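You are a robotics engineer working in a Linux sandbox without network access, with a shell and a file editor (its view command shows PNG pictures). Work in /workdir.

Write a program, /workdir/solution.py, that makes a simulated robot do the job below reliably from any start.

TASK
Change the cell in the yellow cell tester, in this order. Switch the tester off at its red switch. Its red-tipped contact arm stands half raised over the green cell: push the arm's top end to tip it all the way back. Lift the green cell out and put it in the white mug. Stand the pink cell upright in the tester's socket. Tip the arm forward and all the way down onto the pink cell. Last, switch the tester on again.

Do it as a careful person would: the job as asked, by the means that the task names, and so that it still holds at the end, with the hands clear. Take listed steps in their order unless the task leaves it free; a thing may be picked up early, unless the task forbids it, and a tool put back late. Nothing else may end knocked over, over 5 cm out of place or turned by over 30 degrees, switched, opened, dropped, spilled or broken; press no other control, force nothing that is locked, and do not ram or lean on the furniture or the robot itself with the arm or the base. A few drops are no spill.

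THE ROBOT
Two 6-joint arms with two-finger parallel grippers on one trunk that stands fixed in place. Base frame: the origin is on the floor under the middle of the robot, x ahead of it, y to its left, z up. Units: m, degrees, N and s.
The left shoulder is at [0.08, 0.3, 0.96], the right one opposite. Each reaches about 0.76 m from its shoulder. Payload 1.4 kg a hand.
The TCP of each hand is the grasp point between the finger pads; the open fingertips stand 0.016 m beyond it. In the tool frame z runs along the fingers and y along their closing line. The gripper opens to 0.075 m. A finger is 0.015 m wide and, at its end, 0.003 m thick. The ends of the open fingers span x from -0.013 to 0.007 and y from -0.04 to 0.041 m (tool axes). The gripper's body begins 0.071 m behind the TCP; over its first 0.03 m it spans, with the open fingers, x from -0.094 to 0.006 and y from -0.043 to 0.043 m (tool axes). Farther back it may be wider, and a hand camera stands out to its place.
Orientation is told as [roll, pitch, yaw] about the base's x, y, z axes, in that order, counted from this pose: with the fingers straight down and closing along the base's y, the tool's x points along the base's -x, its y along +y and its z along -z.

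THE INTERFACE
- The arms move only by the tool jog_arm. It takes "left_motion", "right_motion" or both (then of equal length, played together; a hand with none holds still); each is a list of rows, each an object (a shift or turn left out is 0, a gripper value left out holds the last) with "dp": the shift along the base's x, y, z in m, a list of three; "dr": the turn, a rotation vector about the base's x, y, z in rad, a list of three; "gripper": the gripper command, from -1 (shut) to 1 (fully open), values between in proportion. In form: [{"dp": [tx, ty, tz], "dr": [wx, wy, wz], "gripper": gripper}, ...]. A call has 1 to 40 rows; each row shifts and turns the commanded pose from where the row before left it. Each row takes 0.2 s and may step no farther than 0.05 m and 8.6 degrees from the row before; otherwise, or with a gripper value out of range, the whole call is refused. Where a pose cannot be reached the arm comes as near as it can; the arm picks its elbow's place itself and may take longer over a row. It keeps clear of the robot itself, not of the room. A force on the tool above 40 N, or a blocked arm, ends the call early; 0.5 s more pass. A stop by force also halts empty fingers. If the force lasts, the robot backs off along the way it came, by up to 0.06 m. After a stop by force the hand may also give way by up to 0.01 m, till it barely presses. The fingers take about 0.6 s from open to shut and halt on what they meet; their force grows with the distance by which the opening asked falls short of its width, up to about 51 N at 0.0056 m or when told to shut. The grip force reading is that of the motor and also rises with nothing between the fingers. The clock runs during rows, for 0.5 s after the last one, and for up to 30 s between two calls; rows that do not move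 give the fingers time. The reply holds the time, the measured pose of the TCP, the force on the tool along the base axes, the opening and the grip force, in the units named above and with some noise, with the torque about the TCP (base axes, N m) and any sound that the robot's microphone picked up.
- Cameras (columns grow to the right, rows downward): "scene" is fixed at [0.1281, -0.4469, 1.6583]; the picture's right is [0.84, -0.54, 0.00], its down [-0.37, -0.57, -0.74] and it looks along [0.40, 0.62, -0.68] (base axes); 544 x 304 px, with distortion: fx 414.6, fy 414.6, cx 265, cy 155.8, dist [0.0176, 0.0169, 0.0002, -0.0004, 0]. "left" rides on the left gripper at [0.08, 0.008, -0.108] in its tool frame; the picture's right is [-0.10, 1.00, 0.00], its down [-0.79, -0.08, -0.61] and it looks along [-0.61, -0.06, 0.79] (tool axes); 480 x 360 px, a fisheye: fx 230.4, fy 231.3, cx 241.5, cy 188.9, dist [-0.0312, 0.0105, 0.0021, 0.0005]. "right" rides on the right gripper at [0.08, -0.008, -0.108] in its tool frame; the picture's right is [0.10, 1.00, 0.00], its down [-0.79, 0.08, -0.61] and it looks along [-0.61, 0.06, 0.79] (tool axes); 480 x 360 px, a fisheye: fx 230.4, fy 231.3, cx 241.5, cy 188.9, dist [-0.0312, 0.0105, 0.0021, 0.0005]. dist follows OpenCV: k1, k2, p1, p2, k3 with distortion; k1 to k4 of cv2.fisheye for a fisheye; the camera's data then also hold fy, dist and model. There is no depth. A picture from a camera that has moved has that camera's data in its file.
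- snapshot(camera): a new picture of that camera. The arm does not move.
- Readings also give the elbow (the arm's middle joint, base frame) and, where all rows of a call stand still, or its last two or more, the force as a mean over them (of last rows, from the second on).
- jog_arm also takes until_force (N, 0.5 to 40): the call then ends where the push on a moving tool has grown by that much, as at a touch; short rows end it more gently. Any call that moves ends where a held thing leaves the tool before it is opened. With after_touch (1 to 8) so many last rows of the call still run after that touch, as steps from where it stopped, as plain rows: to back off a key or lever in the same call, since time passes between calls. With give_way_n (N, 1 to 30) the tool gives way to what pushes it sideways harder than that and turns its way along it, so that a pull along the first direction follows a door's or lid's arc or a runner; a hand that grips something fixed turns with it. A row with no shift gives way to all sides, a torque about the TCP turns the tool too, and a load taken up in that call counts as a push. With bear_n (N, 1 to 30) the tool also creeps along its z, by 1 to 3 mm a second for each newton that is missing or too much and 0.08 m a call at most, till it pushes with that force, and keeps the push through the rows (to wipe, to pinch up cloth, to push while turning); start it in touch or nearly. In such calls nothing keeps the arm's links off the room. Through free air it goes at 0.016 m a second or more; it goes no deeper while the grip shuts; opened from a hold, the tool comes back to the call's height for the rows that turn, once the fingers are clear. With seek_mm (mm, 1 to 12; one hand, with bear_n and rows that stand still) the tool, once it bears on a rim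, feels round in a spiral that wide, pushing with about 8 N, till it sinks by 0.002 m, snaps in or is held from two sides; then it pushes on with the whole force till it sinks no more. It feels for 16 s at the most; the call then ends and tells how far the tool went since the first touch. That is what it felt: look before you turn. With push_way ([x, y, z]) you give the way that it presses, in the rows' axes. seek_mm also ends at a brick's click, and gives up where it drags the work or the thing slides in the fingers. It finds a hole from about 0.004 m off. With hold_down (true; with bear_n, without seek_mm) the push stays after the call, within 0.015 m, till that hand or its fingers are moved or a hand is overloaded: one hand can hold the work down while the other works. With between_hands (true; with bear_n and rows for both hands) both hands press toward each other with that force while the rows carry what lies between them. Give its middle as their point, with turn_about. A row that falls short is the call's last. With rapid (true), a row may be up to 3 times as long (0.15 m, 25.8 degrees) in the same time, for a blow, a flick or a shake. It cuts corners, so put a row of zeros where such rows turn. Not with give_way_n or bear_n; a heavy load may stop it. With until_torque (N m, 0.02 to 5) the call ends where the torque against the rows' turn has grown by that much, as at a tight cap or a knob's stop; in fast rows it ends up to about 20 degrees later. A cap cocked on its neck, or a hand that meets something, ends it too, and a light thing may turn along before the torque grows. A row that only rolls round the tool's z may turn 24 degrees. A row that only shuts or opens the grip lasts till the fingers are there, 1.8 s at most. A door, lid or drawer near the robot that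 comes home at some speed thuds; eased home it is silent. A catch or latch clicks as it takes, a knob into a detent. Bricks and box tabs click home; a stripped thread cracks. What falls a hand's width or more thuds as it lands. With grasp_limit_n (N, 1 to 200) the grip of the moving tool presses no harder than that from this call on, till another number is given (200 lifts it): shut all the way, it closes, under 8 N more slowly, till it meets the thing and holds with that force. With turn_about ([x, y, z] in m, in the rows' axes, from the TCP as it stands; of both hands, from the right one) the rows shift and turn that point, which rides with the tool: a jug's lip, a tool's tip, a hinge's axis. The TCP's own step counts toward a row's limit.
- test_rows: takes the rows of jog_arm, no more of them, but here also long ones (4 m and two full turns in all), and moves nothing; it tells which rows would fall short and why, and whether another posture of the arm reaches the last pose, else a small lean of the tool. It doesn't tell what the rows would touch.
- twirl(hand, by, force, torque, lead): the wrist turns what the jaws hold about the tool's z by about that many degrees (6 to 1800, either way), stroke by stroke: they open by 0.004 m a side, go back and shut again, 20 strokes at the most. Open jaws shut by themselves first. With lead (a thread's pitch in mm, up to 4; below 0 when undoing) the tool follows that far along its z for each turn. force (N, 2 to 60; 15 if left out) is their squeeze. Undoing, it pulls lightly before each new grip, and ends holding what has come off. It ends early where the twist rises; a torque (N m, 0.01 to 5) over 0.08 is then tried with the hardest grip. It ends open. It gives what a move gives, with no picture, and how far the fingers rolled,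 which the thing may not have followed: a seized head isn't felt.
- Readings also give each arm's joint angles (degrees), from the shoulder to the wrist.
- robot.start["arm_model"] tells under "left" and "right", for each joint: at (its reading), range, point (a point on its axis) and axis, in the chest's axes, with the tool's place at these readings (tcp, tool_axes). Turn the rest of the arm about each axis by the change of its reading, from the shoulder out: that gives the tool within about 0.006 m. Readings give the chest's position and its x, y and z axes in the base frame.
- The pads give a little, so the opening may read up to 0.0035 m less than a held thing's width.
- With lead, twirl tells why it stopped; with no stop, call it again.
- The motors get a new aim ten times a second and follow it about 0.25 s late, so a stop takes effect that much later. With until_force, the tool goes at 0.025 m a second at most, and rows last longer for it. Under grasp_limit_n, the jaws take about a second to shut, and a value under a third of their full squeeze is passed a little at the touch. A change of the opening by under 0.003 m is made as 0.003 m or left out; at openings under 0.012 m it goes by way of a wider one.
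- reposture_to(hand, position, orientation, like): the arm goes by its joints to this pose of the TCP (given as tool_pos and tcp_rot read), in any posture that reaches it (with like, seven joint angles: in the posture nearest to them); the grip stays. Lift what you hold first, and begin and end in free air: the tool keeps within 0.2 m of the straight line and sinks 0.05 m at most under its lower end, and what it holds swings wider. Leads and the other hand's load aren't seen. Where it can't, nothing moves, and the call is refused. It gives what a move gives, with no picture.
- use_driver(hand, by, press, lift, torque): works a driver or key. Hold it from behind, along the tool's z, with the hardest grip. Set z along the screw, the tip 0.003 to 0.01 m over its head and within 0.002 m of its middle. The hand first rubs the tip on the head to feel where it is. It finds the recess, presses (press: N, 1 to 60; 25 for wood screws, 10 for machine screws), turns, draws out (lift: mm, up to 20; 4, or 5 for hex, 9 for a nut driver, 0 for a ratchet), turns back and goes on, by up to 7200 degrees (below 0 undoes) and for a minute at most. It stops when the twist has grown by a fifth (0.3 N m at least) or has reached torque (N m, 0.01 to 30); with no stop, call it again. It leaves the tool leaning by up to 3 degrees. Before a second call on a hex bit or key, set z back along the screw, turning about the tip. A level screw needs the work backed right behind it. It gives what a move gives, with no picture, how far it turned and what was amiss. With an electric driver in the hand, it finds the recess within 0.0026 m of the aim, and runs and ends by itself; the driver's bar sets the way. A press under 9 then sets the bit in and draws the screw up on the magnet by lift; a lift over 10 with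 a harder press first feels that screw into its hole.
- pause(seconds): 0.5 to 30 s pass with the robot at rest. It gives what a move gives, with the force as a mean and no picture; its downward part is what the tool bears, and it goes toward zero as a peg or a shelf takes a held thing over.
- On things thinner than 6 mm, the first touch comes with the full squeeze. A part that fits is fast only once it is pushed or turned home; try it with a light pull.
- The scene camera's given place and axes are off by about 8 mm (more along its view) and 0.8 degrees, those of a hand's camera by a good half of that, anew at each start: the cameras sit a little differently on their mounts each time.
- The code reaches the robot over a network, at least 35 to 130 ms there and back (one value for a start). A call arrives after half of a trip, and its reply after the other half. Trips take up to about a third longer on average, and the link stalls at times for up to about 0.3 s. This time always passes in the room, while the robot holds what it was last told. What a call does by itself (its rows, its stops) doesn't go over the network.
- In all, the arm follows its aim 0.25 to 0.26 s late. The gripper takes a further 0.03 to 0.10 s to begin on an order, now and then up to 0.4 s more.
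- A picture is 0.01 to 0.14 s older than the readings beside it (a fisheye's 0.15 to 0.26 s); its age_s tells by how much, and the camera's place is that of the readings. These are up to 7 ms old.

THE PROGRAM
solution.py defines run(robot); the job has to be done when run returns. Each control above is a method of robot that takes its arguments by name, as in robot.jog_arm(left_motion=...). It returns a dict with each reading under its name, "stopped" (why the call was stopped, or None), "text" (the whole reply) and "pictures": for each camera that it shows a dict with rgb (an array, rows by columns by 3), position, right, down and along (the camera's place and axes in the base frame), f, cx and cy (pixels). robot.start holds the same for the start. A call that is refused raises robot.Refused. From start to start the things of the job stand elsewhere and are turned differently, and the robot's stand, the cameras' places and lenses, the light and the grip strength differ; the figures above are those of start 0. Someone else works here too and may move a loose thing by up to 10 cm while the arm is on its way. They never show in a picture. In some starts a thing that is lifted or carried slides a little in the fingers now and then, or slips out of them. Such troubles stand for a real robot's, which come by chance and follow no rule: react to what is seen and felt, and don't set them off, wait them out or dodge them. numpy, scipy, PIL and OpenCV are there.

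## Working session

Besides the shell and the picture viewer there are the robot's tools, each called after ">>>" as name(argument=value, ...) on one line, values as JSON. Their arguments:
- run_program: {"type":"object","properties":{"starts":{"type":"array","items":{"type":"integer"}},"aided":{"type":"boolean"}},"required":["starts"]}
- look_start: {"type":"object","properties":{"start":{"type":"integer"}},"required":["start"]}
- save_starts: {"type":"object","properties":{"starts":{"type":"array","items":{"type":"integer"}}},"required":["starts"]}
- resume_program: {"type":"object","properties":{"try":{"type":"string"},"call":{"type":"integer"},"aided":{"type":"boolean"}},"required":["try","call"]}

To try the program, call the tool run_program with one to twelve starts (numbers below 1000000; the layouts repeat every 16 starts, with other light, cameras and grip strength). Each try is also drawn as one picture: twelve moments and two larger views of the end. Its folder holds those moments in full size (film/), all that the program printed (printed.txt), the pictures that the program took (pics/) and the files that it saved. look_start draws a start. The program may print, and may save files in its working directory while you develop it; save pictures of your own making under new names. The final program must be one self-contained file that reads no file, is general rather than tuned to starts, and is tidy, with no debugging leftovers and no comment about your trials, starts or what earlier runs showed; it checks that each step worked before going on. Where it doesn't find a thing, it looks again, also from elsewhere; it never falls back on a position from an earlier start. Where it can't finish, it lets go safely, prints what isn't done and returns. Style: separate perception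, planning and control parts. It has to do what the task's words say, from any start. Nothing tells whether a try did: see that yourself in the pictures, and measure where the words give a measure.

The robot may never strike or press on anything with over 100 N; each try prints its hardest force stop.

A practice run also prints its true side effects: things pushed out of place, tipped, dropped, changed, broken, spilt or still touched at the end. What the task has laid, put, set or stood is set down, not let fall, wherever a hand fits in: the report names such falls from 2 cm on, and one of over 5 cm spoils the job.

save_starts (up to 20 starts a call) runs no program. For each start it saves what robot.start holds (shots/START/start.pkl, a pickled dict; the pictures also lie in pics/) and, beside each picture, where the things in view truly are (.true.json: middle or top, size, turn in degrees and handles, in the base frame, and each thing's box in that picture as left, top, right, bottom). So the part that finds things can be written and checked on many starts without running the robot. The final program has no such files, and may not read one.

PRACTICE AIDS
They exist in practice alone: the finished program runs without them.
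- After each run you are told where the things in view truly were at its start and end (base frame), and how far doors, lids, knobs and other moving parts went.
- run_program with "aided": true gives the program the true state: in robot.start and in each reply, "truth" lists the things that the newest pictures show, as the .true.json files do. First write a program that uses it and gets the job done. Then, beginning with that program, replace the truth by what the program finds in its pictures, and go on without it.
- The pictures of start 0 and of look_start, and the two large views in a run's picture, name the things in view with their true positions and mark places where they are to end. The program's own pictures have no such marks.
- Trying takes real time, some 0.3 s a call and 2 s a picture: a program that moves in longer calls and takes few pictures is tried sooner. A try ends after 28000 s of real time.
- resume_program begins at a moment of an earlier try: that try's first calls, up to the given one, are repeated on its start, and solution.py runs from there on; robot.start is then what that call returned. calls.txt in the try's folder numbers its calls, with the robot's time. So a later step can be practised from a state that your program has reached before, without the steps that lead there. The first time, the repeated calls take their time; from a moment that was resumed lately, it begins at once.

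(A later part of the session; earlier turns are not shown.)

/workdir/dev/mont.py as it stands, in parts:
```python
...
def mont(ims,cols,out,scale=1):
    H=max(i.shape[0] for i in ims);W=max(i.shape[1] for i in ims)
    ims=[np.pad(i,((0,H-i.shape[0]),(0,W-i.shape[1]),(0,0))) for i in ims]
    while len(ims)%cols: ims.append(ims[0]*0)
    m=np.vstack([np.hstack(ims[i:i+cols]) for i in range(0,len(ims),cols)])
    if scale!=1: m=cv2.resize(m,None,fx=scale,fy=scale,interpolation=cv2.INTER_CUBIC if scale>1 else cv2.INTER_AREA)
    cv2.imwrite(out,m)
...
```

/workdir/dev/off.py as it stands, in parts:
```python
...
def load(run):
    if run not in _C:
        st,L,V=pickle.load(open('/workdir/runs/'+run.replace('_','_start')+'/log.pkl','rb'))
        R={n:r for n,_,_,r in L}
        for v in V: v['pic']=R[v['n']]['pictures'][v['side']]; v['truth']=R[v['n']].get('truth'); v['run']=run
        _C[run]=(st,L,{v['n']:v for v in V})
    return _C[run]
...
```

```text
truly, at the start (base frame, m): cell tester power switch middle [0.556, 0.011, 0.914], turned to 44.0 degrees (shut 0.0, open 44.0); cell tester contact arm middle [0.644, -0.03, 1.004], turned to 44.9 degrees (shut 0.0, open 100.0); lithium cell middle [0.63, -0.03, 0.943], turned 0.0 degrees; blank mug middle [0.615, -0.178, 0.907], turned 0.0 degrees; lithium cell middle [0.598, 0.102, 0.893], turned 88.0 degrees; cell tester socket top [0.63, -0.03, 0.91], turned -90.0 degrees; memory stick middle [0.556, -0.249, 0.864], turned -80.0 degrees; memory stick middle [0.537, -0.185, 0.864], turned -74.0 degrees; lithium cell middle [0.55, 0.16, 0.893], turned 0.0 degrees; brass nozzle middle [0.54, -0.5, 0.869], turned 0.0 degrees; unprogrammed circuit board middle [0.56, 0.48, 0.866], turned -83.0 degrees; cell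 charger power switch middle [0.687, 0.244, 0.905], turned to -0.0 degrees (shut 0.0, open 44.0); programming jig start button middle [0.679, 0.41, 0.9], slid to -0.0 (shut 0.0, open 0.004); pasted circuit board middle [0.56, 0.58, 0.866], turned -90.0 degrees; ball bearing middle [0.54, -0.6, 0.865], turned 0.0 degrees; cell tester middle [0.607, -0.03, 0.918], turned -90.0 degrees
truly, at the end (base frame, m): cell tester power switch middle [0.556, 0.011, 0.914], turned to 44.0 degrees (shut 0.0, open 44.0); cell tester contact arm middle [0.635, -0.03, 0.982], turned to 0.3 degrees (shut 0.0, open 100.0); lithium cell middle [0.625, -0.156, 0.897], turned 6.0 degrees; blank mug middle [0.615, -0.178, 0.907], turned 0.0 degrees; lithium cell middle [0.631, -0.03, 0.943], turned 79.0 degrees; cell tester socket top [0.63, -0.03, 0.91], turned -90.0 degrees; lithium cell middle [0.55, 0.16, 0.893], turned 0.0 degrees; memory stick middle [0.556, -0.249, 0.864], turned -80.0 degrees; memory stick middle [0.537, -0.185, 0.864], turned -74.0 degrees; file dock start button middle [0.674, -0.284, 0.9], slid to -0.0 (shut 0.0, open 0.004); cell charger power switch middle [0.687, 0.244, 0.905], turned to -0.0 degrees (shut 0.0, open 44.0); brass nozzle middle [0.54, -0.5, 0.869], turned 0.0 degrees; cell tester middle [0.607, -0.03, 0.918], turned -90.0 degrees; unprogrammed circuit board middle [0.56, 0.48, 0.866], turned -83.0 degrees; programming jig start button middle [0.679, 0.41, 0.9], slid to -0.0 (shut 0.0, open 0.004); cell charger middle [0.757, 0.2, 0.918], turned -90.0 degrees
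truly, parts that move: cell tester power switch turns from 0 (shut) to 44 (open) degrees: 44 at the start, -0 to 44 on the way, 44 at the end; cell tester contact arm turns from 0 (shut) to 100 (open) degrees: 44.9 at the start, 0.1 to 100 on the way, 0.3 at the end; cell charger power switch turns from 0 (shut) to 44 (open) degrees: -0 at the start, -0 to -0 on the way, -0 at the end; programming jig start button slides from 0 (shut) to 4 (open) mm: -0 at the start, -0 to -0 on the way, -0 at the end; cell charger left contact arm turns from 0 (shut) to 100 (open) degrees: 100 at the start, 100 to 100 on the way, 100 at the end; file dock start button slides from 0 (shut) to 4 (open) mm: -0 at the start, -0 to -0 on the way, -0 at the end; electronics bench second drawer slides from 0 (shut) to 340 (open) mm: 0 at the start, 0 to 0 on the way, 0 at the end; cell charger right contact arm turns from 0 (shut) to 100 (open) degrees: 100 at the start, 100 to 100 on the way, 100 at the end

start 82074: the program ran to its end; ended at 314 s after 144 calls; force stops 0; side effects: none; picture: runs/029_start82074/film.png
truly, at the start (base frame, m): cell tester power switch middle [0.606, 0.111, 0.914], turned to 44.0 degrees (shut 0.0, open 44.0); cell tester contact arm middle [0.694, 0.07, 1.004], turned to 44.9 degrees (shut 0.0, open 100.0); lithium cell middle [0.68, 0.07, 0.943], turned 0.0 degrees; blank mug middle [0.665, -0.078, 0.907], turned 0.0 degrees; lithium cell middle [0.575, 0.345, 0.893], turned -86.0 degrees; cell tester socket top [0.68, 0.07, 0.91], turned -90.0 degrees; lithium cell middle [0.6, 0.26, 0.893], turned 0.0 degrees; brass nozzle middle [0.59, -0.4, 0.869], turned 0.0 degrees; memory stick middle [0.606, -0.149, 0.864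], turned -80.0 degrees; ball bearing middle [0.59, -0.5, 0.865], turned 0.0 degrees; memory stick middle [0.587, -0.085, 0.864], turned -74.0 degrees; cell charger power switch middle [0.737, 0.344, 0.905], turned to -0.0 degrees (shut 0.0, open 44.0); file dock start button middle [0.724, -0.184, 0.9], slid to -0.0 (shut 0.0, open 0.004); cell tester middle [0.657, 0.07, 0.918], turned -90.0 degrees; unprogrammed circuit board middle [0.61, 0.58, 0.866], turned -83.0 degrees; electronics bench second drawer middle [0.692, 0.12, 0.746], slid to 0.0 (shut 0.0, open 0.34)
truly, at the end (base frame, m): cell tester power switch middle [0.607, 0.111, 0.914], turned to 44.0 degrees (shut 0.0, open 44.0); cell tester contact arm middle [0.685, 0.07, 0.982], turned to 0.3 degrees (shut 0.0, open 100.0); lithium cell middle [0.67, -0.055, 0.894], turned 7.0 degrees; blank mug middle [0.664, -0.078, 0.907], turned -1.0 degrees; lithium cell middle [0.681, 0.069, 0.943], turned -112.0 degrees; cell tester socket top [0.681, 0.07, 0.91], turned -90.0 degrees; lithium cell middle [0.6, 0.26, 0.893], turned 0.0 degrees; memory stick middle [0.606, -0.149, 0.864], turned -80.0 degrees; brass nozzle middle [0.59, -0.4, 0.869], turned 0.0 degrees; memory stick middle [0.587, -0.085, 0.864], turned -74.0 degrees; file dock start button middle [0.724, -0.184, 0.9], slid to -0.0 (shut 0.0, open 0.004); cell tester middle [0.658, 0.07, 0.918], turned -90.0 degrees; ball bearing middle [0.59, -0.5, 0.865], turned 0.0 degrees; cell charger power switch middle [0.737, 0.344, 0.905], turned to -0.0 degrees (shut 0.0, open 44.0); coil winder bobbin middle [0.83, -0.356, 0.97], turned to -0.0 degrees (shut 0.0, open 360.0); cell charger middle [0.807, 0.3, 0.918], turned -90.0 degrees
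truly, parts that move: cell tester power switch turns from 0 (shut) to 44 (open) degrees: 44 at the start, -0 to 44 on the way, 44 at the end; cell tester contact arm turns from 0 (shut) to 100 (open) degrees: 44.9 at the start, 0.1 to 100 on the way, 0.3 at the end; cell charger power switch turns from 0 (shut) to 44 (open) degrees: -0 at the start, -0 to -0 on the way, -0 at the end; file dock start button slides from 0 (shut) to 4 (open) mm: -0 at the start, -0 to -0 on the way, -0 at the end; electronics bench second drawer slides from 0 (shut) to 340 (open) mm: 0 at the start, 0 to 0 on the way, 0 at the end; electronics bench third drawer slides from 0 (shut) to 340 (open) mm: 0 at the start, 0 to 0 on the way, 0 at the end; coil winder bobbin turns from 0 (shut) to 360 (open) degrees: -0 at the start, -0 to -0 on the way, -0 at the end; cell charger right contact arm turns from 0 (shut) to 100 (open) degrees: 100 at the start, 100 to 100 on the way, 100 at the end

start 83075: the program ran to its end; ended at 279 s after 143 calls; force stops 0; side effects: none; picture: runs/029_start83075/film.png
truly, at the start (base frame, m): cell tester power switch middle [0.556, 0.011, 0.914], turned to 44.0 degrees (shut 0.0, open 44.0); cell tester contact arm middle [0.644, -0.03, 1.004], turned to 44.9 degrees (shut 0.0, open 100.0); lithium cell middle [0.63, -0.03, 0.943], turned 0.0 degrees; blank mug middle [0.615, -0.178, 0.907], turned 0.0 degrees; lithium cell middle [0.607, 0.082, 0.893], turned 119.0 degrees; cell tester socket top [0.63, -0.03, 0.91], turned -90.0 degrees; memory stick middle [0.556, -0.249, 0.864], turned -80.0 degrees; memory stick middle [0.537, -0.185, 0.864], turned -74.0 degrees; lithium cell middle [0.55, 0.16, 0.893], turned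 0.0 degrees; brass nozzle middle [0.54, -0.5, 0.869], turned 0.0 degrees; unprogrammed circuit board middle [0.56, 0.48, 0.866], turned -83.0 degrees; cell charger power switch middle [0.687, 0.244, 0.905], turned to -0.0 degrees (shut 0.0, open 44.0); programming jig start button middle [0.679, 0.41, 0.9], slid to -0.0 (shut 0.0, open 0.004); pasted circuit board middle [0.56, 0.58, 0.866], turned -90.0 degrees; ball bearing middle [0.54, -0.6, 0.865], turned 0.0 degrees; cell tester middle [0.607, -0.03, 0.918], turned -90.0 degrees
truly, at the end (base frame, m): cell tester power switch middle [0.557, 0.011, 0.914], turned to 44.0 degrees (shut 0.0, open 44.0); cell tester contact arm middle [0.636, -0.03, 0.982], turned to 0.3 degrees (shut 0.0, open 100.0); blank mug middle [0.614, -0.178, 0.907], turned 0.0 degrees; lithium cell middle [0.63, -0.031, 0.943], turned 111.0 degrees; cell tester socket top [0.631, -0.03, 0.91], turned -91.0 degrees; lithium cell middle [0.55, 0.16, 0.893], turned 0.0 degrees; memory stick middle [0.556, -0.249, 0.864], turned -80.0 degrees; memory stick middle [0.537, -0.185, 0.864], turned -74.0 degrees; file dock start button middle [0.674, -0.284, 0.9], slid to -0.0 (shut 0.0, open 0.004); cell charger power switch middle [0.687, 0.244, 0.905], turned to -0.0 degrees (shut 0.0, open 44.0); brass nozzle middle [0.54, -0.5, 0.869], turned 0.0 degrees; cell tester middle [0.608, -0.03, 0.918], turned -91.0 degrees; unprogrammed circuit board middle [0.56, 0.48, 0.866], turned -83.0 degrees; programming jig start button middle [0.679, 0.41, 0.9], slid to -0.0 (shut 0.0, open 0.004); cell charger middle [0.757, 0.2, 0.918], turned -90.0 degrees; cell charger left contact arm middle [0.828, 0.245, 1.014], turned to 100.0 degrees (shut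 0.0, open 100.0)
truly, parts that move: cell tester power switch turns from 0 (shut) to 44 (open) degrees: 44 at the start, 0 to 44 on the way, 44 at the end; cell tester contact arm turns from 0 (shut) to 100 (open) degrees: 44.9 at the start, 0.1 to 100 on the way, 0.3 at the end; cell charger power switch turns from 0 (shut) to 44 (open) degrees: -0 at the start, -0 to -0 on the way, -0 at the end; programming jig start button slides from 0 (shut) to 4 (open) mm: -0 at the start, -0 to -0 on the way, -0 at the end; cell charger left contact arm turns from 0 (shut) to 100 (open) degrees: 100 at the start, 100 to 100 on the way, 100 at the end; file dock start button slides from 0 (shut) to 4 (open) mm: -0 at the start, -0 to -0 on the way, -0 at the end; electronics bench second drawer slides from 0 (shut) to 340 (open) mm: 0 at the start, 0 to 0 on the way, 0 at the end; cell charger right contact arm turns from 0 (shut) to 100 (open) degrees: 100 at the start, 100 to 100 on the way, 100 at the end

start 84076: the program ran to its end; ended at 289 s after 137 calls; force stops 0; side effects: none; picture: runs/029_start84076/film.png
truly, at the start (base frame, m): cell tester power switch middle [0.556, 0.011, 0.914], turned to 44.0 degrees (shut 0.0, open 44.0); cell tester contact arm middle [0.644, -0.03, 1.004], turned to 44.9 degrees (shut 0.0, open 100.0); lithium cell middle [0.63, -0.03, 0.943], turned 0.0 degrees; blank mug middle [0.615, -0.178, 0.907], turned 0.0 degrees; lithium cell middle [0.54, 0.244, 0.893], turned 36.0 degrees; cell tester socket top [0.63, -0.03, 0.91], turned -90.0 degrees; memory stick middle [0.556, -0.249, 0.864], turned -80.0 degrees; memory stick middle [0.537, -0.185, 0.864], turned -74.0 degrees; lithium cell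 middle [0.55, 0.16, 0.893], turned 0.0 degrees; brass nozzle middle [0.54, -0.5, 0.869], turned 0.0 degrees; unprogrammed circuit board middle [0.56, 0.48, 0.866], turned -83.0 degrees; file dock start button middle [0.674, -0.284, 0.9], slid to -0.0 (shut 0.0, open 0.004); cell charger power switch middle [0.687, 0.244, 0.905], turned to -0.0 degrees (shut 0.0, open 44.0); programming jig start button middle [0.679, 0.41, 0.9], slid to -0.0 (shut 0.0, open 0.004); pasted circuit board middle [0.56, 0.58, 0.866], turned -90.0 degrees; ball bearing middle [0.54, -0.6, 0.865], turned 0.0 degrees
truly, at the end (base frame, m): cell tester power switch middle [0.557, 0.012, 0.914], turned to 44.0 degrees (shut 0.0, open 44.0); cell tester contact arm middle [0.636, -0.03, 0.982], turned to 0.3 degrees (shut 0.0, open 100.0); lithium cell middle [0.623, -0.155, 0.896], turned 3.0 degrees; blank mug middle [0.615, -0.178, 0.907], turned 0.0 degrees; lithium cell middle [0.632, -0.029, 0.943], turned 13.0 degrees; cell tester socket top [0.631, -0.03, 0.91], turned -91.0 degrees; lithium cell middle [0.55, 0.16, 0.893], turned 0.0 degrees; memory stick middle [0.556, -0.249, 0.864], turned -80.0 degrees; memory stick middle [0.537, -0.185, 0.864], turned -74.0 degrees; file dock start button middle [0.674, -0.284, 0.9], slid to -0.0 (shut 0.0, open 0.004); cell charger power switch middle [0.687, 0.244, 0.905], turned to -0.0 degrees (shut 0.0, open 44.0); cell tester middle [0.608, -0.03, 0.918], turned -91.0 degrees; brass nozzle middle [0.54, -0.5, 0.869], turned 0.0 degrees; unprogrammed circuit board middle [0.56, 0.48, 0.866], turned -83.0 degrees; programming jig start button middle [0.679, 0.41, 0.9], slid to -0.0 (shut 0.0, open 0.004); cell charger middle [0.757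, 0.2, 0.918], turned -90.0 degrees
truly, parts that move: cell tester power switch turns from 0 (shut) to 44 (open) degrees: 44 at the start, -0 to 44 on the way, 44 at the end; cell tester contact arm turns from 0 (shut) to 100 (open) degrees: 44.9 at the start, 0.1 to 100 on the way, 0.3 at the end; file dock start button slides from 0 (shut) to 4 (open) mm: -0 at the start, -0 to -0 on the way, -0 at the end; cell charger power switch turns from 0 (shut) to 44 (open) degrees: -0 at the start, -0 to -0 on the way, -0 at the end; programming jig start button slides from 0 (shut) to 4 (open) mm: -0 at the start, -0 to -0 on the way, -0 at the end; electronics bench second drawer slides from 0 (shut) to 340 (open) mm: 0 at the start, 0 to 0 on the way, 0 at the end; cell charger right contact arm turns from 0 (shut) to 100 (open) degrees: 100 at the start, 100 to 100 on the way, 100 at the end; cell charger left contact arm turns from 0 (shut) to 100 (open) degrees: 100 at the start, 100 to 100 on the way, 100 at the end

start 85077: the program ran to its end; ended at 341 s after 175 calls; force stops 0; side effects: none; picture: runs/029_start85077/film.png
truly, at the start (base frame, m): cell tester power switch middle [0.556, 0.011, 0.914], turned to 44.0 degrees (shut 0.0, open 44.0); cell tester contact arm middle [0.644, -0.03, 1.004], turned to 44.9 degrees (shut 0.0, open 100.0); lithium cell middle [0.63, -0.03, 0.943], turned 0.0 degrees; blank mug middle [0.615, -0.178, 0.907], turned 0.0 degrees; lithium cell middle [0.596, 0.26, 0.893], turned 113.0 degrees; cell tester socket top [0.63, -0.03, 0.91], turned -90.0 degrees; memory stick middle [0.556, -0.249, 0.864], turned -80.0 degrees; memory stick middle [0.537, -0.185, 0.864], turned -74.0 degrees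; lithium cell middle [0.55, 0.16, 0.893], turned 0.0 degrees; brass nozzle middle [0.54, -0.5, 0.869], turned 0.0 degrees; unprogrammed circuit board middle [0.56, 0.48, 0.866], turned -83.0 degrees; file dock start button middle [0.674, -0.284, 0.9], slid to -0.0 (shut 0.0, open 0.004); cell charger power switch middle [0.687, 0.244, 0.905], turned to -0.0 degrees (shut 0.0, open 44.0); programming jig start button middle [0.679, 0.41, 0.9], slid to -0.0 (shut 0.0, open 0.004); pasted circuit board middle [0.56, 0.58, 0.866], turned -90.0 degrees; ball bearing middle [0.54, -0.6, 0.865], turned 0.0 degrees
truly, at the end (base frame, m): cell tester power switch middle [0.556, 0.011, 0.914], turned to 44.0 degrees (shut 0.0, open 44.0); cell tester contact arm middle [0.635, -0.03, 0.982], turned to 0.3 degrees (shut 0.0, open 100.0); blank mug middle [0.615, -0.178, 0.907], turned 0.0 degrees; lithium cell middle [0.629, -0.03, 0.943], turned 85.0 degrees; cell tester socket top [0.63, -0.03, 0.91], turned -90.0 degrees; lithium cell middle [0.55, 0.16, 0.893], turned 0.0 degrees; memory stick middle [0.537, -0.185, 0.864], turned -74.0 degrees; memory stick middle [0.556, -0.249, 0.864], turned -80.0 degrees; cell charger power switch middle [0.687, 0.244, 0.905], turned to -0.0 degrees (shut 0.0, open 44.0); file dock start button middle [0.674, -0.284, 0.9], slid to -0.0 (shut 0.0, open 0.004); unprogrammed circuit board middle [0.56, 0.48, 0.866], turned -83.0 degrees; programming jig start button middle [0.679, 0.41, 0.9], slid to -0.0 (shut 0.0, open 0.004); cell tester middle [0.607, -0.03, 0.918], turned -90.0 degrees; brass nozzle middle [0.54, -0.5, 0.869], turned 0.0 degrees; cell charger middle [0.757, 0.2, 0.918], turned -90.0 degrees; cell charger left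 contact arm middle [0.828, 0.245, 1.014], turned to 100.0 degrees (shut 0.0, open 100.0)
truly, parts that move: cell tester power switch turns from 0 (shut) to 44 (open) degrees: 44 at the start, -0 to 44 on the way, 44 at the end; cell tester contact arm turns from 0 (shut) to 100 (open) degrees: 44.9 at the start, 0.1 to 100 on the way, 0.3 at the end; file dock start button slides from 0 (shut) to 4 (open) mm: -0 at the start, -0 to -0 on the way, -0 at the end; cell charger power switch turns from 0 (shut) to 44 (open) degrees: -0 at the start, -0 to -0 on the way, -0 at the end; programming jig start button slides from 0 (shut) to 4 (open) mm: -0 at the start, -0 to -0 on the way, -0 at the end; electronics bench second drawer slides from 0 (shut) to 340 (open) mm: 0 at the start, 0 to 0 on the way, 0 at the end; cell charger right contact arm turns from 0 (shut) to 100 (open) degrees: 100 at the start, 100 to 100 on the way, 100 at the end; cell charger left contact arm turns from 0 (shut) to 100 (open) degrees: 100 at the start, 100 to 100 on the way, 100 at the end

start 86078: the program ran to its end; ended at 301 s after 139 calls; force stops 0; side effects: none; picture: runs/029_start86078/film.png
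truly, at the start (base frame, m): cell tester power switch middle [0.556, 0.011, 0.914], turned to 44.0 degrees (shut 0.0, open 44.0); cell tester contact arm middle [0.644, -0.03, 1.004], turned to 44.9 degrees (shut 0.0, open 100.0); lithium cell middle [0.63, -0.03, 0.943], turned 0.0 degrees; blank mug middle [0.615, -0.178, 0.907], turned 0.0 degrees; lithium cell middle [0.545, 0.233, 0.893], turned 170.0 degrees; cell tester socket top [0.63, -0.03, 0.91], turned -90.0 degrees; memory stick middle [0.556, -0.249, 0.864], turned -80.0 degrees; memory stick middle [0.537, -0.185, 0.864], turned -74.0 degrees; lithium cell middle [0.55, 0.16, 0.893], turned 0.0 degrees; unprogrammed circuit board middle [0.56, 0.48, 0.866], turned -83.0 degrees; brass nozzle middle [0.54, -0.5, 0.869], turned 0.0 degrees; file dock start button middle [0.674, -0.284, 0.9], slid to -0.0 (shut 0.0, open 0.004); cell charger power switch middle [0.687, 0.244, 0.905], turned to -0.0 degrees (shut 0.0, open 44.0); programming jig start button middle [0.679, 0.41, 0.9], slid to -0.0 (shut 0.0, open 0.004); pasted circuit board middle [0.56, 0.58, 0.866], turned -90.0 degrees; ball bearing middle [0.54, -0.6, 0.865], turned 0.0 degrees
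truly, at the end (base frame, m): cell tester power switch middle [0.557, 0.012, 0.914], turned to 44.0 degrees (shut 0.0, open 44.0); cell tester contact arm middle [0.636, -0.03, 0.982], turned to 0.3 degrees (shut 0.0, open 100.0); blank mug middle [0.615, -0.178, 0.907], turned 0.0 degrees; lithium cell middle [0.631, -0.03, 0.943], turned 146.0 degrees; cell tester socket top [0.631, -0.03, 0.91], turned -91.0 degrees; lithium cell middle [0.55, 0.16, 0.893], turned 0.0 degrees; memory stick middle [0.556, -0.249, 0.864], turned -80.0 degrees; memory stick middle [0.537, -0.185, 0.864], turned -74.0 degrees; file dock start button middle [0.674, -0.284, 0.9], slid to -0.0 (shut 0.0, open 0.004); cell charger power switch middle [0.687, 0.244, 0.905], turned to -0.0 degrees (shut 0.0, open 44.0); cell tester middle [0.608, -0.03, 0.918], turned -91.0 degrees; brass nozzle middle [0.54, -0.5, 0.869], turned 0.0 degrees; programming jig start button middle [0.679, 0.41, 0.9], slid to -0.0 (shut 0.0, open 0.004); unprogrammed circuit board middle [0.56, 0.48, 0.866], turned -83.0 degrees; cell charger middle [0.757, 0.2, 0.918], turned -90.0 degrees; cell charger left contact arm middle [0.828, 0.245, 1.014], turned to 100.0 degrees (shut 0.0, open 100.0)
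truly, parts that move: cell tester power switch turns from 0 (shut) to 44 (open) degrees: 44 at the start, -0 to 44 on the way, 44 at the end; cell tester contact arm turns from 0 (shut) to 100 (open) degrees: 44.9 at the start, 0.1 to 100 on the way, 0.3 at the end; file dock start button slides from 0 (shut) to 4 (open) mm: -0 at the start, -0 to -0 on the way, -0 at the end; cell charger power switch turns from 0 (shut) to 44 (open) degrees: -0 at the start, -0 to -0 on the way, -0 at the end; programming jig start button slides from 0 (shut) to 4 (open) mm: -0 at the start, -0 to -0 on the way, -0 at the end; electronics bench second drawer slides from 0 (shut) to 340 (open) mm: 0 at the start, 0 to 0 on the way, 0 at the end; cell charger right contact arm turns from 0 (shut) to 100 (open) degrees: 100 at the start, 100 to 100 on the way, 100 at the end; cell charger left contact arm turns from 0 (shut) to 100 (open) degrees: 100 at the start, 100 to 100 on the way, 100 at the end
```

```bash
cd /workdir && for d in runs/029_*; do echo "$d printed=$(wc -c < $d/printed.txt) pics=$(ls $d/pics 2>/dev/null| wc -l)"; done; cat runs/029_start80072/printed.txt; ls runs/029_start80072 runs/029_start80072/film; head -30 runs/029_start80072/calls.txt | cut -c1-200; cat dev/pv.py
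```

```text
runs/029_start75067 printed=0 pics=132
runs/029_start76068 printed=0 pics=134
runs/029_start77069 printed=0 pics=130
runs/029_start78070 printed=0 pics=126
runs/029_start79071 printed=0 pics=130
runs/029_start80072 printed=0 pics=150
runs/029_start81073 printed=0 pics=136
runs/029_start82074 printed=0 pics=126
runs/029_start83075 printed=0 pics=126
runs/029_start84076 printed=0 pics=128
runs/029_start85077 printed=0 pics=150
runs/029_start86078 printed=0 pics=126
runs/029_start80072:
calls.txt
film
film.png
pics
printed.txt
solution.py

runs/029_start80072/film:
00_0s.png
01_21s.png
02_44s.png
03_69s.png
04_90s.png
05_108s.png
06_144s.png
07_171s.png
08_207s.png
09_246s.png
10_292s.png
11_339s.png
1 3.6 s jog_arm
2 3.6 s snapshot
3 7.2 s jog_arm
4 7.3 s snapshot
5 11.3 s jog_arm
6 15.0 s jog_arm
7 15.1 s snapshot
8 15.2 s snapshot
9 21.3 s jog_arm
10 21.3 s snapshot
11 24.8 s jog_arm
12 24.8 s snapshot
13 28.8 s jog_arm
14 29.8 s jog_arm
15 30.7 s jog_arm
16 33.5 s jog_arm
17 33.5 s snapshot
18 33.6 s snapshot
19 38.4 s jog_arm
20 38.5 s snapshot
21 38.6 s snapshot
22 44.1 s jog_arm
23 44.1 s snapshot
24 48.7 s jog_arm
25 48.9 s snapshot
26 57.5 s jog_arm
27 59.2 s jog_arm
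28 63.2 s jog_arm
29 63.2 s snapshot
30 64.2 s snapshot
import sys,glob,cv2,os
sys.path.insert(0,'/workdir/dev'); from mont import mont
if os.path.exists('/workdir/my/m.png'): os.remove('/workdir/my/m.png')
ims=[]
for a in sys.argv[3:]:
    if ':' in a or '_' in a:
        run='/workdir/runs/'+a.replace('_','_start')
        calls=[int(l.split()[0]) for l in open(run+'/calls.txt') if 'snapshot' in l]
        files=dict(zip(calls,[f for f in sorted(glob.glob(run+'/pics/*.png')) if '/000_' not in f])); tag=a; continue
    f=files[int(a)]; im=cv2.imread(f)
    if 'scene' not in f: im=im[::-1,::-1].copy()
    cv2.putText(im,tag+' '+a+f[f.rfind('_'):-4],(5,15),0,.5,(0,255,255),1); ims.append(im)
mont(ims,int(sys.argv[1]),'/workdir/my/m.png',float(sys.argv[2]))
```

View /workdir/runs/029_start85077/film.png

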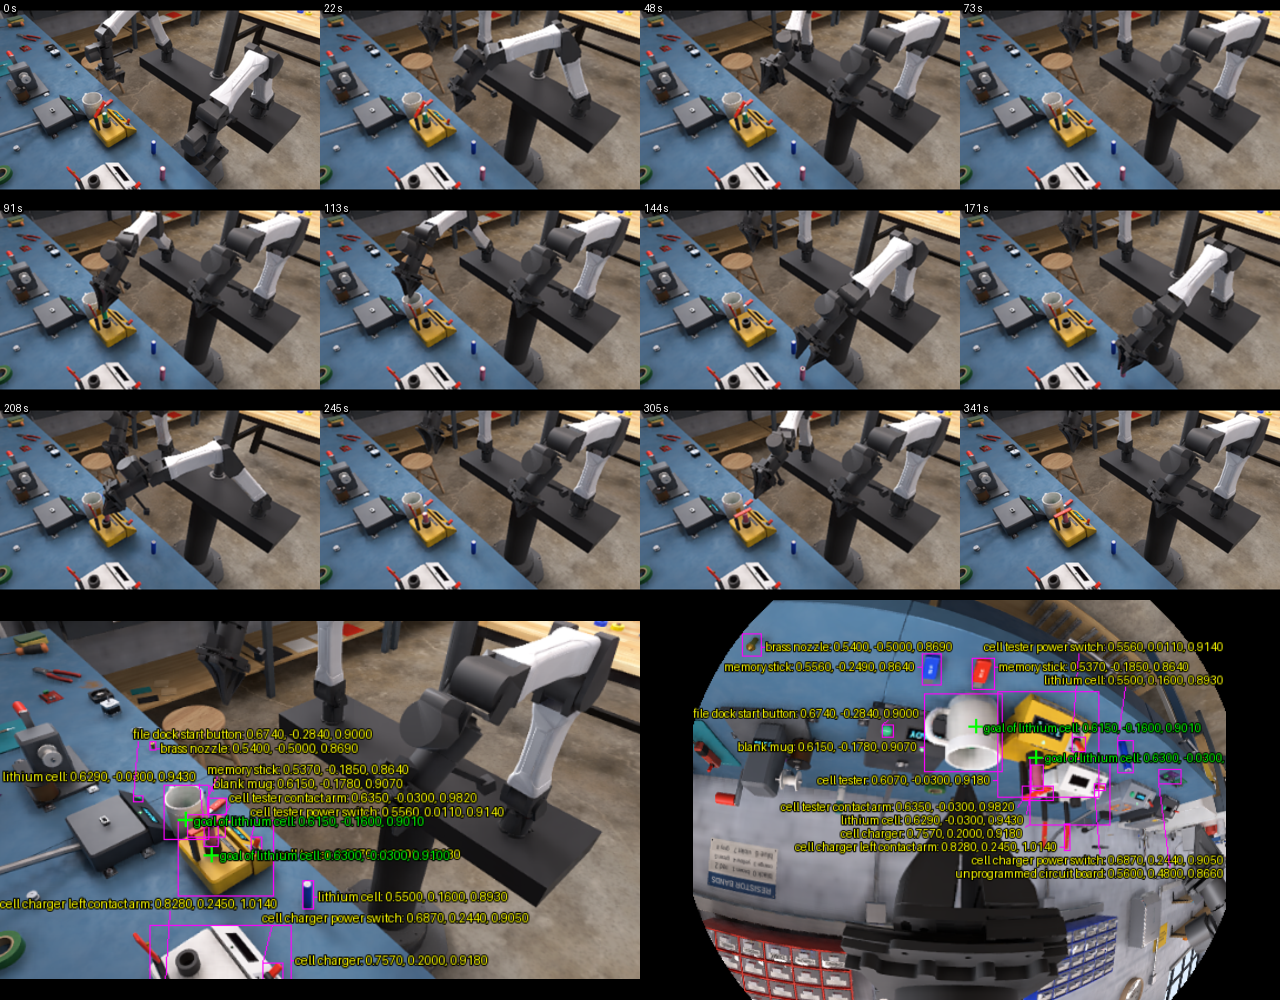

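```bash
cd /workdir && python3 - <<'E'
import glob,json,cv2,sys,numpy as np
sys.path.insert(0,'dev'); from mont import mont
ims=[]
for run in sorted(glob.glob('runs/029_*')):
    best=None
    for f in sorted(glob.glob(run+'/pics/*right.png')):
        try: j=json.load(open(f[:-4]+'.json'))
        except Exception as e: continue
        if 'right' not in j: continue
        s=abs(j['right'][2])
        if s>0.4 and j['position'][1]<0.0 and j['position'][2]>1.03 and best is None: best=f
    im=cv2.imread(best); cv2.putText(im,run[-5:]+' '+best[-13:-4],(5,20),0,.7,(0,255,255),2); ims.append(im)
mont(ims,4,'my/inmug029.png',0.62)
E
```

```text
(no output)
```

View /workdir/my/inmug029.png

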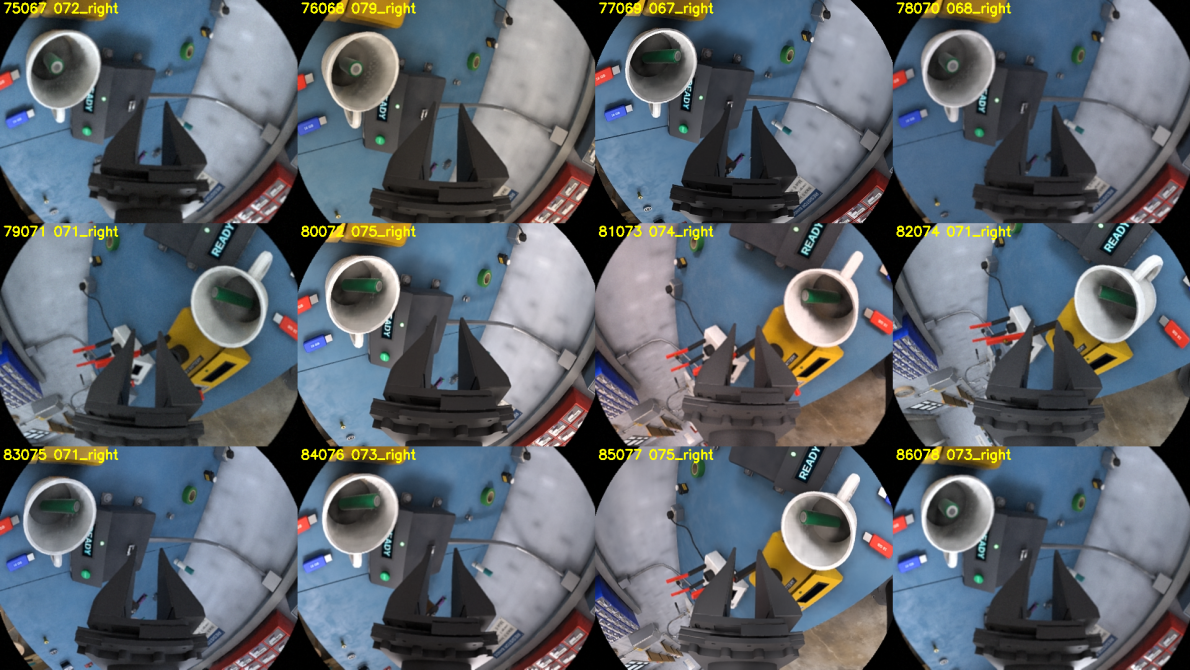

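```bash
cd /workdir && for s in 80072 85077; do echo == $s; grep snapshot runs/029_start$s/calls.txt | awk '{printf "%s@%s ",$1,$2}'; echo; done
```

```text
== 80072
2@3.6 4@7.3 7@15.1 8@15.2 10@21.3 12@24.8 17@33.5 18@33.6 20@38.5 21@38.6 23@44.1 25@48.9 29@63.2 30@64.2 32@68.8 33@68.9 36@75.5 38@80.0 43@84.0 46@90.4 48@94.5 50@96.8 59@119.2 62@126.7 63@126.9 66@136.4 68@142.6 74@147.7 77@153.0 86@171.0 87@171.1 88@171.9 90@174.1 94@183.7 96@187.9 99@190.7 103@196.6 105@204.2 108@209.6 109@209.7 110@209.8 112@212.5 113@212.6 121@220.7 122@220.7 130@227.7 131@227.8 134@233.3 137@238.1 141@248.8 142@248.9 145@255.3 147@260.8 154@282.1 155@282.2 158@287.4 160@292.2 164@304.6 165@304.7 167@309.5 168@309.6 170@318.2 172@322.1 178@331.0 179@331.1 181@338.2 182@338.4 183@339.0 184@339.1 185@339.1 186@339.3 187@339.4 
== 85077
2@3.6 4@7.3 7@16.2 8@16.3 10@22.2 12@25.7 20@37.5 21@37.7 23@42.5 24@42.6 26@48.1 28@52.5 33@67.8 34@68.6 36@73.3 37@73.5 40@80.2 42@84.5 45@90.9 47@95.0 49@97.4 58@119.5 61@127.8 62@127.9 65@134.8 67@138.9 69@140.7 73@150.4 74@150.6 75@151.4 77@153.6 81@161.9 83@165.9 87@171.9 89@180.0 92@185.9 93@186.1 94@186.2 96@188.2 97@188.2 101@203.4 102@203.5 106@211.1 107@211.2 113@219.6 114@219.7 119@226.9 122@231.8 126@243.0 127@243.1 130@249.7 132@255.2 139@277.0 140@277.1 143@283.5 145@288.9 150@304.9 151@305.0 153@309.8 154@309.9 156@318.1 158@322.1 160@323.4 166@332.2 167@332.3 169@339.4 170@339.6 171@340.1 172@340.2 173@340.3 174@340.5 175@340.6 
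```

```bash
cd /workdir && python3 dev/pv.py 4 0.62 029_80072 66 68 74 77 86 94 96 99 029_85077 65 67 69 73 81 83 87 89; sed -n 63,100p runs/029_start80072/calls.txt | awk '{printf "%s:%s:%s ",$1,$2,substr($4,1,4)}'; echo; sed -n 62,90p runs/029_start85077/calls.txt | awk '{printf "%s:%s:%s ",$1,$2,substr($4,1,4)}'
```

```text
63:126.9:snap 64:130.9:jog_ 65:136.4:jog_ 66:136.4:snap 67:142.3:jog_ 68:142.6:snap 69:143.8:jog_ 70:144.8:jog_ 71:145.8:jog_ 72:146.7:jog_ 73:147.7:jog_ 74:147.7:snap 75:149.0:jog_ 76:152.9:jog_ 77:153.0:snap 78:154.0:jog_ 79:156.4:jog_ 80:157.3:jog_ 81:158.3:jog_ 82:159.5:jog_ 83:161.7:jog_ 84:168.2:jog_ 85:170.9:jog_ 86:171.0:snap 87:171.1:snap 88:171.9:snap 89:174.1:jog_ 90:174.1:snap 91:176.4:jog_ 92:179.7:jog_ 93:183.7:jog_ 94:183.7:snap 95:187.9:jog_ 96:187.9:snap 97:189.6:jog_ 98:190.7:jog_ 99:190.7:snap 100:192.6:jog_ 
62:127.9:snap 63:130.9:jog_ 64:134.7:jog_ 65:134.8:snap 66:138.8:jog_ 67:138.9:snap 68:140.6:jog_ 69:140.7:snap 70:144.2:jog_ 71:147.4:jog_ 72:150.4:jog_ 73:150.4:snap 74:150.6:snap 75:151.4:snap 76:153.5:jog_ 77:153.6:snap 78:155.7:jog_ 79:158.0:jog_ 80:161.8:jog_ 81:161.9:snap 82:165.8:jog_ 83:165.9:snap 84:167.9:jog_ 85:170.7:jog_ 86:171.9:jog_ 87:171.9:snap 88:180.0:jog_ 89:180.0:snap 90:182.8:jog_ 
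```

View /workdir/my/m.png

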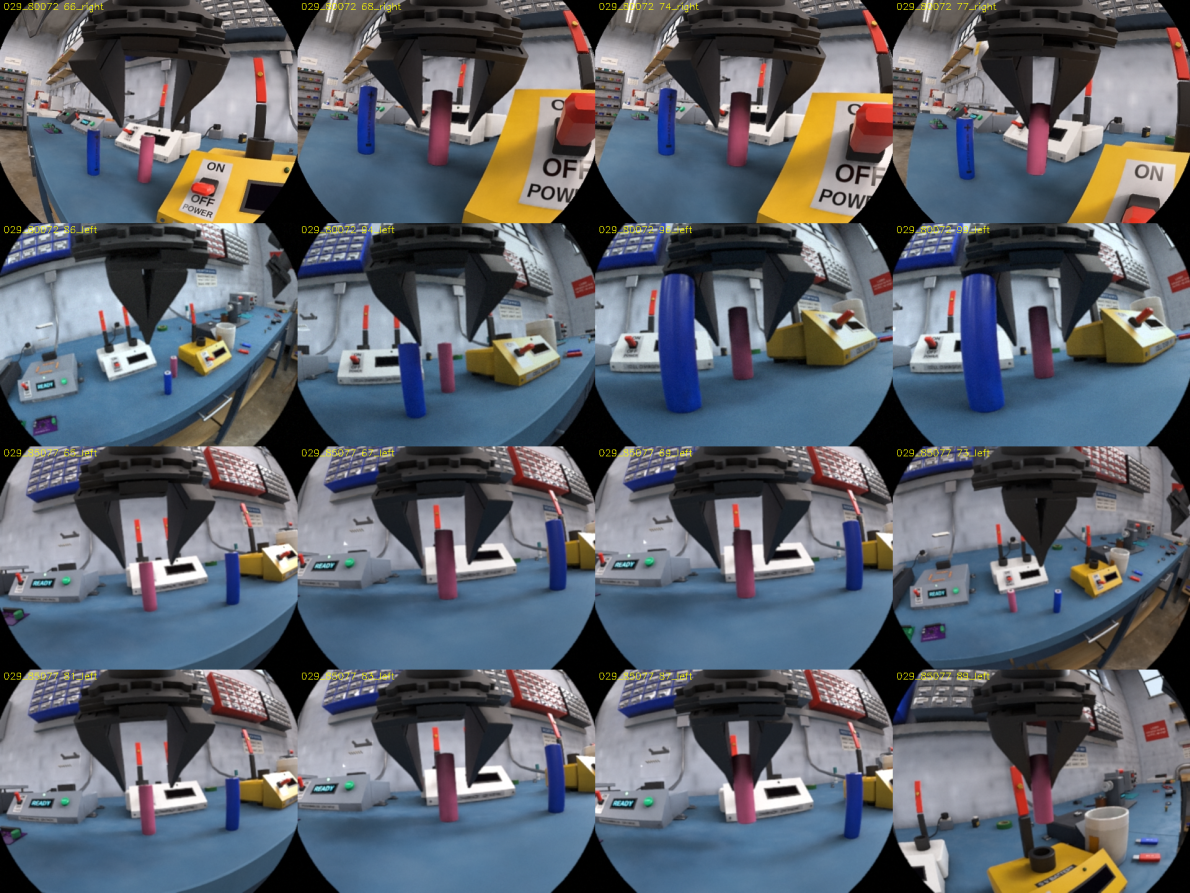

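```bash
cd /workdir && python3 - <<'E'
import glob,json,numpy as np
for run in sorted(glob.glob('runs/029_*')):
    fs=[f for f in sorted(glob.glob(run+'/pics/*.png')) if '/000_' not in f]
    calls=[l.split() for l in open(run+'/calls.txt') if 'snapshot' in l]
    P=[(f.split('_')[-1][:-4],np.array(json.load(open(f[:-4]+'.json'))['position'])) for f in fs]
    home={s:next(p for c,p in P if c==s) for s in('left','right')}
    at=[np.linalg.norm(p-home[c])<0.03 for c,p in P]
    sv=[calls[i][1] for i in range(len(P)-1) if P[i][0]=='left' and P[i+1][0]=='right' and at[i] and at[i+1] and int(calls[i+1][0])==int(calls[i][0])+1]
    print(run[-5:],len(sv),' '.join(sv))
E
md5sum solution.py runs/029_start75067/solution.py
```

```text
75067 9 16.5 43.9 75.9 129.9 195.5 267.1 294.9 296.0 296.4
76068 9 16.5 42.8 75.3 138.2 209.4 282.7 310.3 311.3 311.7
77069 9 16.4 39.3 69.6 120.3 186.2 248.0 276.6 277.5 277.8
78070 9 16.1 39.9 70.2 122.0 178.8 246.1 273.0 273.8 274.0
79071 9 16.8 39.6 70.3 131.1 192.0 262.7 294.7 295.7 296.0
80072 10 15.1 38.5 68.8 126.7 171.0 248.8 309.5 338.2 339.1 339.3
81073 9 15.0 37.8 69.3 124.8 187.1 247.6 275.4 276.2 276.4
82074 9 16.3 39.1 74.2 141.2 205.6 285.3 312.8 313.6 314.0
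83075 9 16.5 40.6 69.9 123.5 187.6 250.2 277.9 278.8 279.1
84076 9 16.2 40.2 72.4 126.9 194.9 260.2 287.9 288.8 289.0
85077 10 16.2 42.5 73.3 127.8 150.4 243.0 309.8 339.4 340.2 340.5
86078 9 16.7 43.5 75.5 132.7 198.7 270.5 299.0 300.1 300.5
a36452c84e11a5e4e00488a86298abfd  solution.py
a36452c84e11a5e4e00488a86298abfd  runs/029_start75067/solution.py
```

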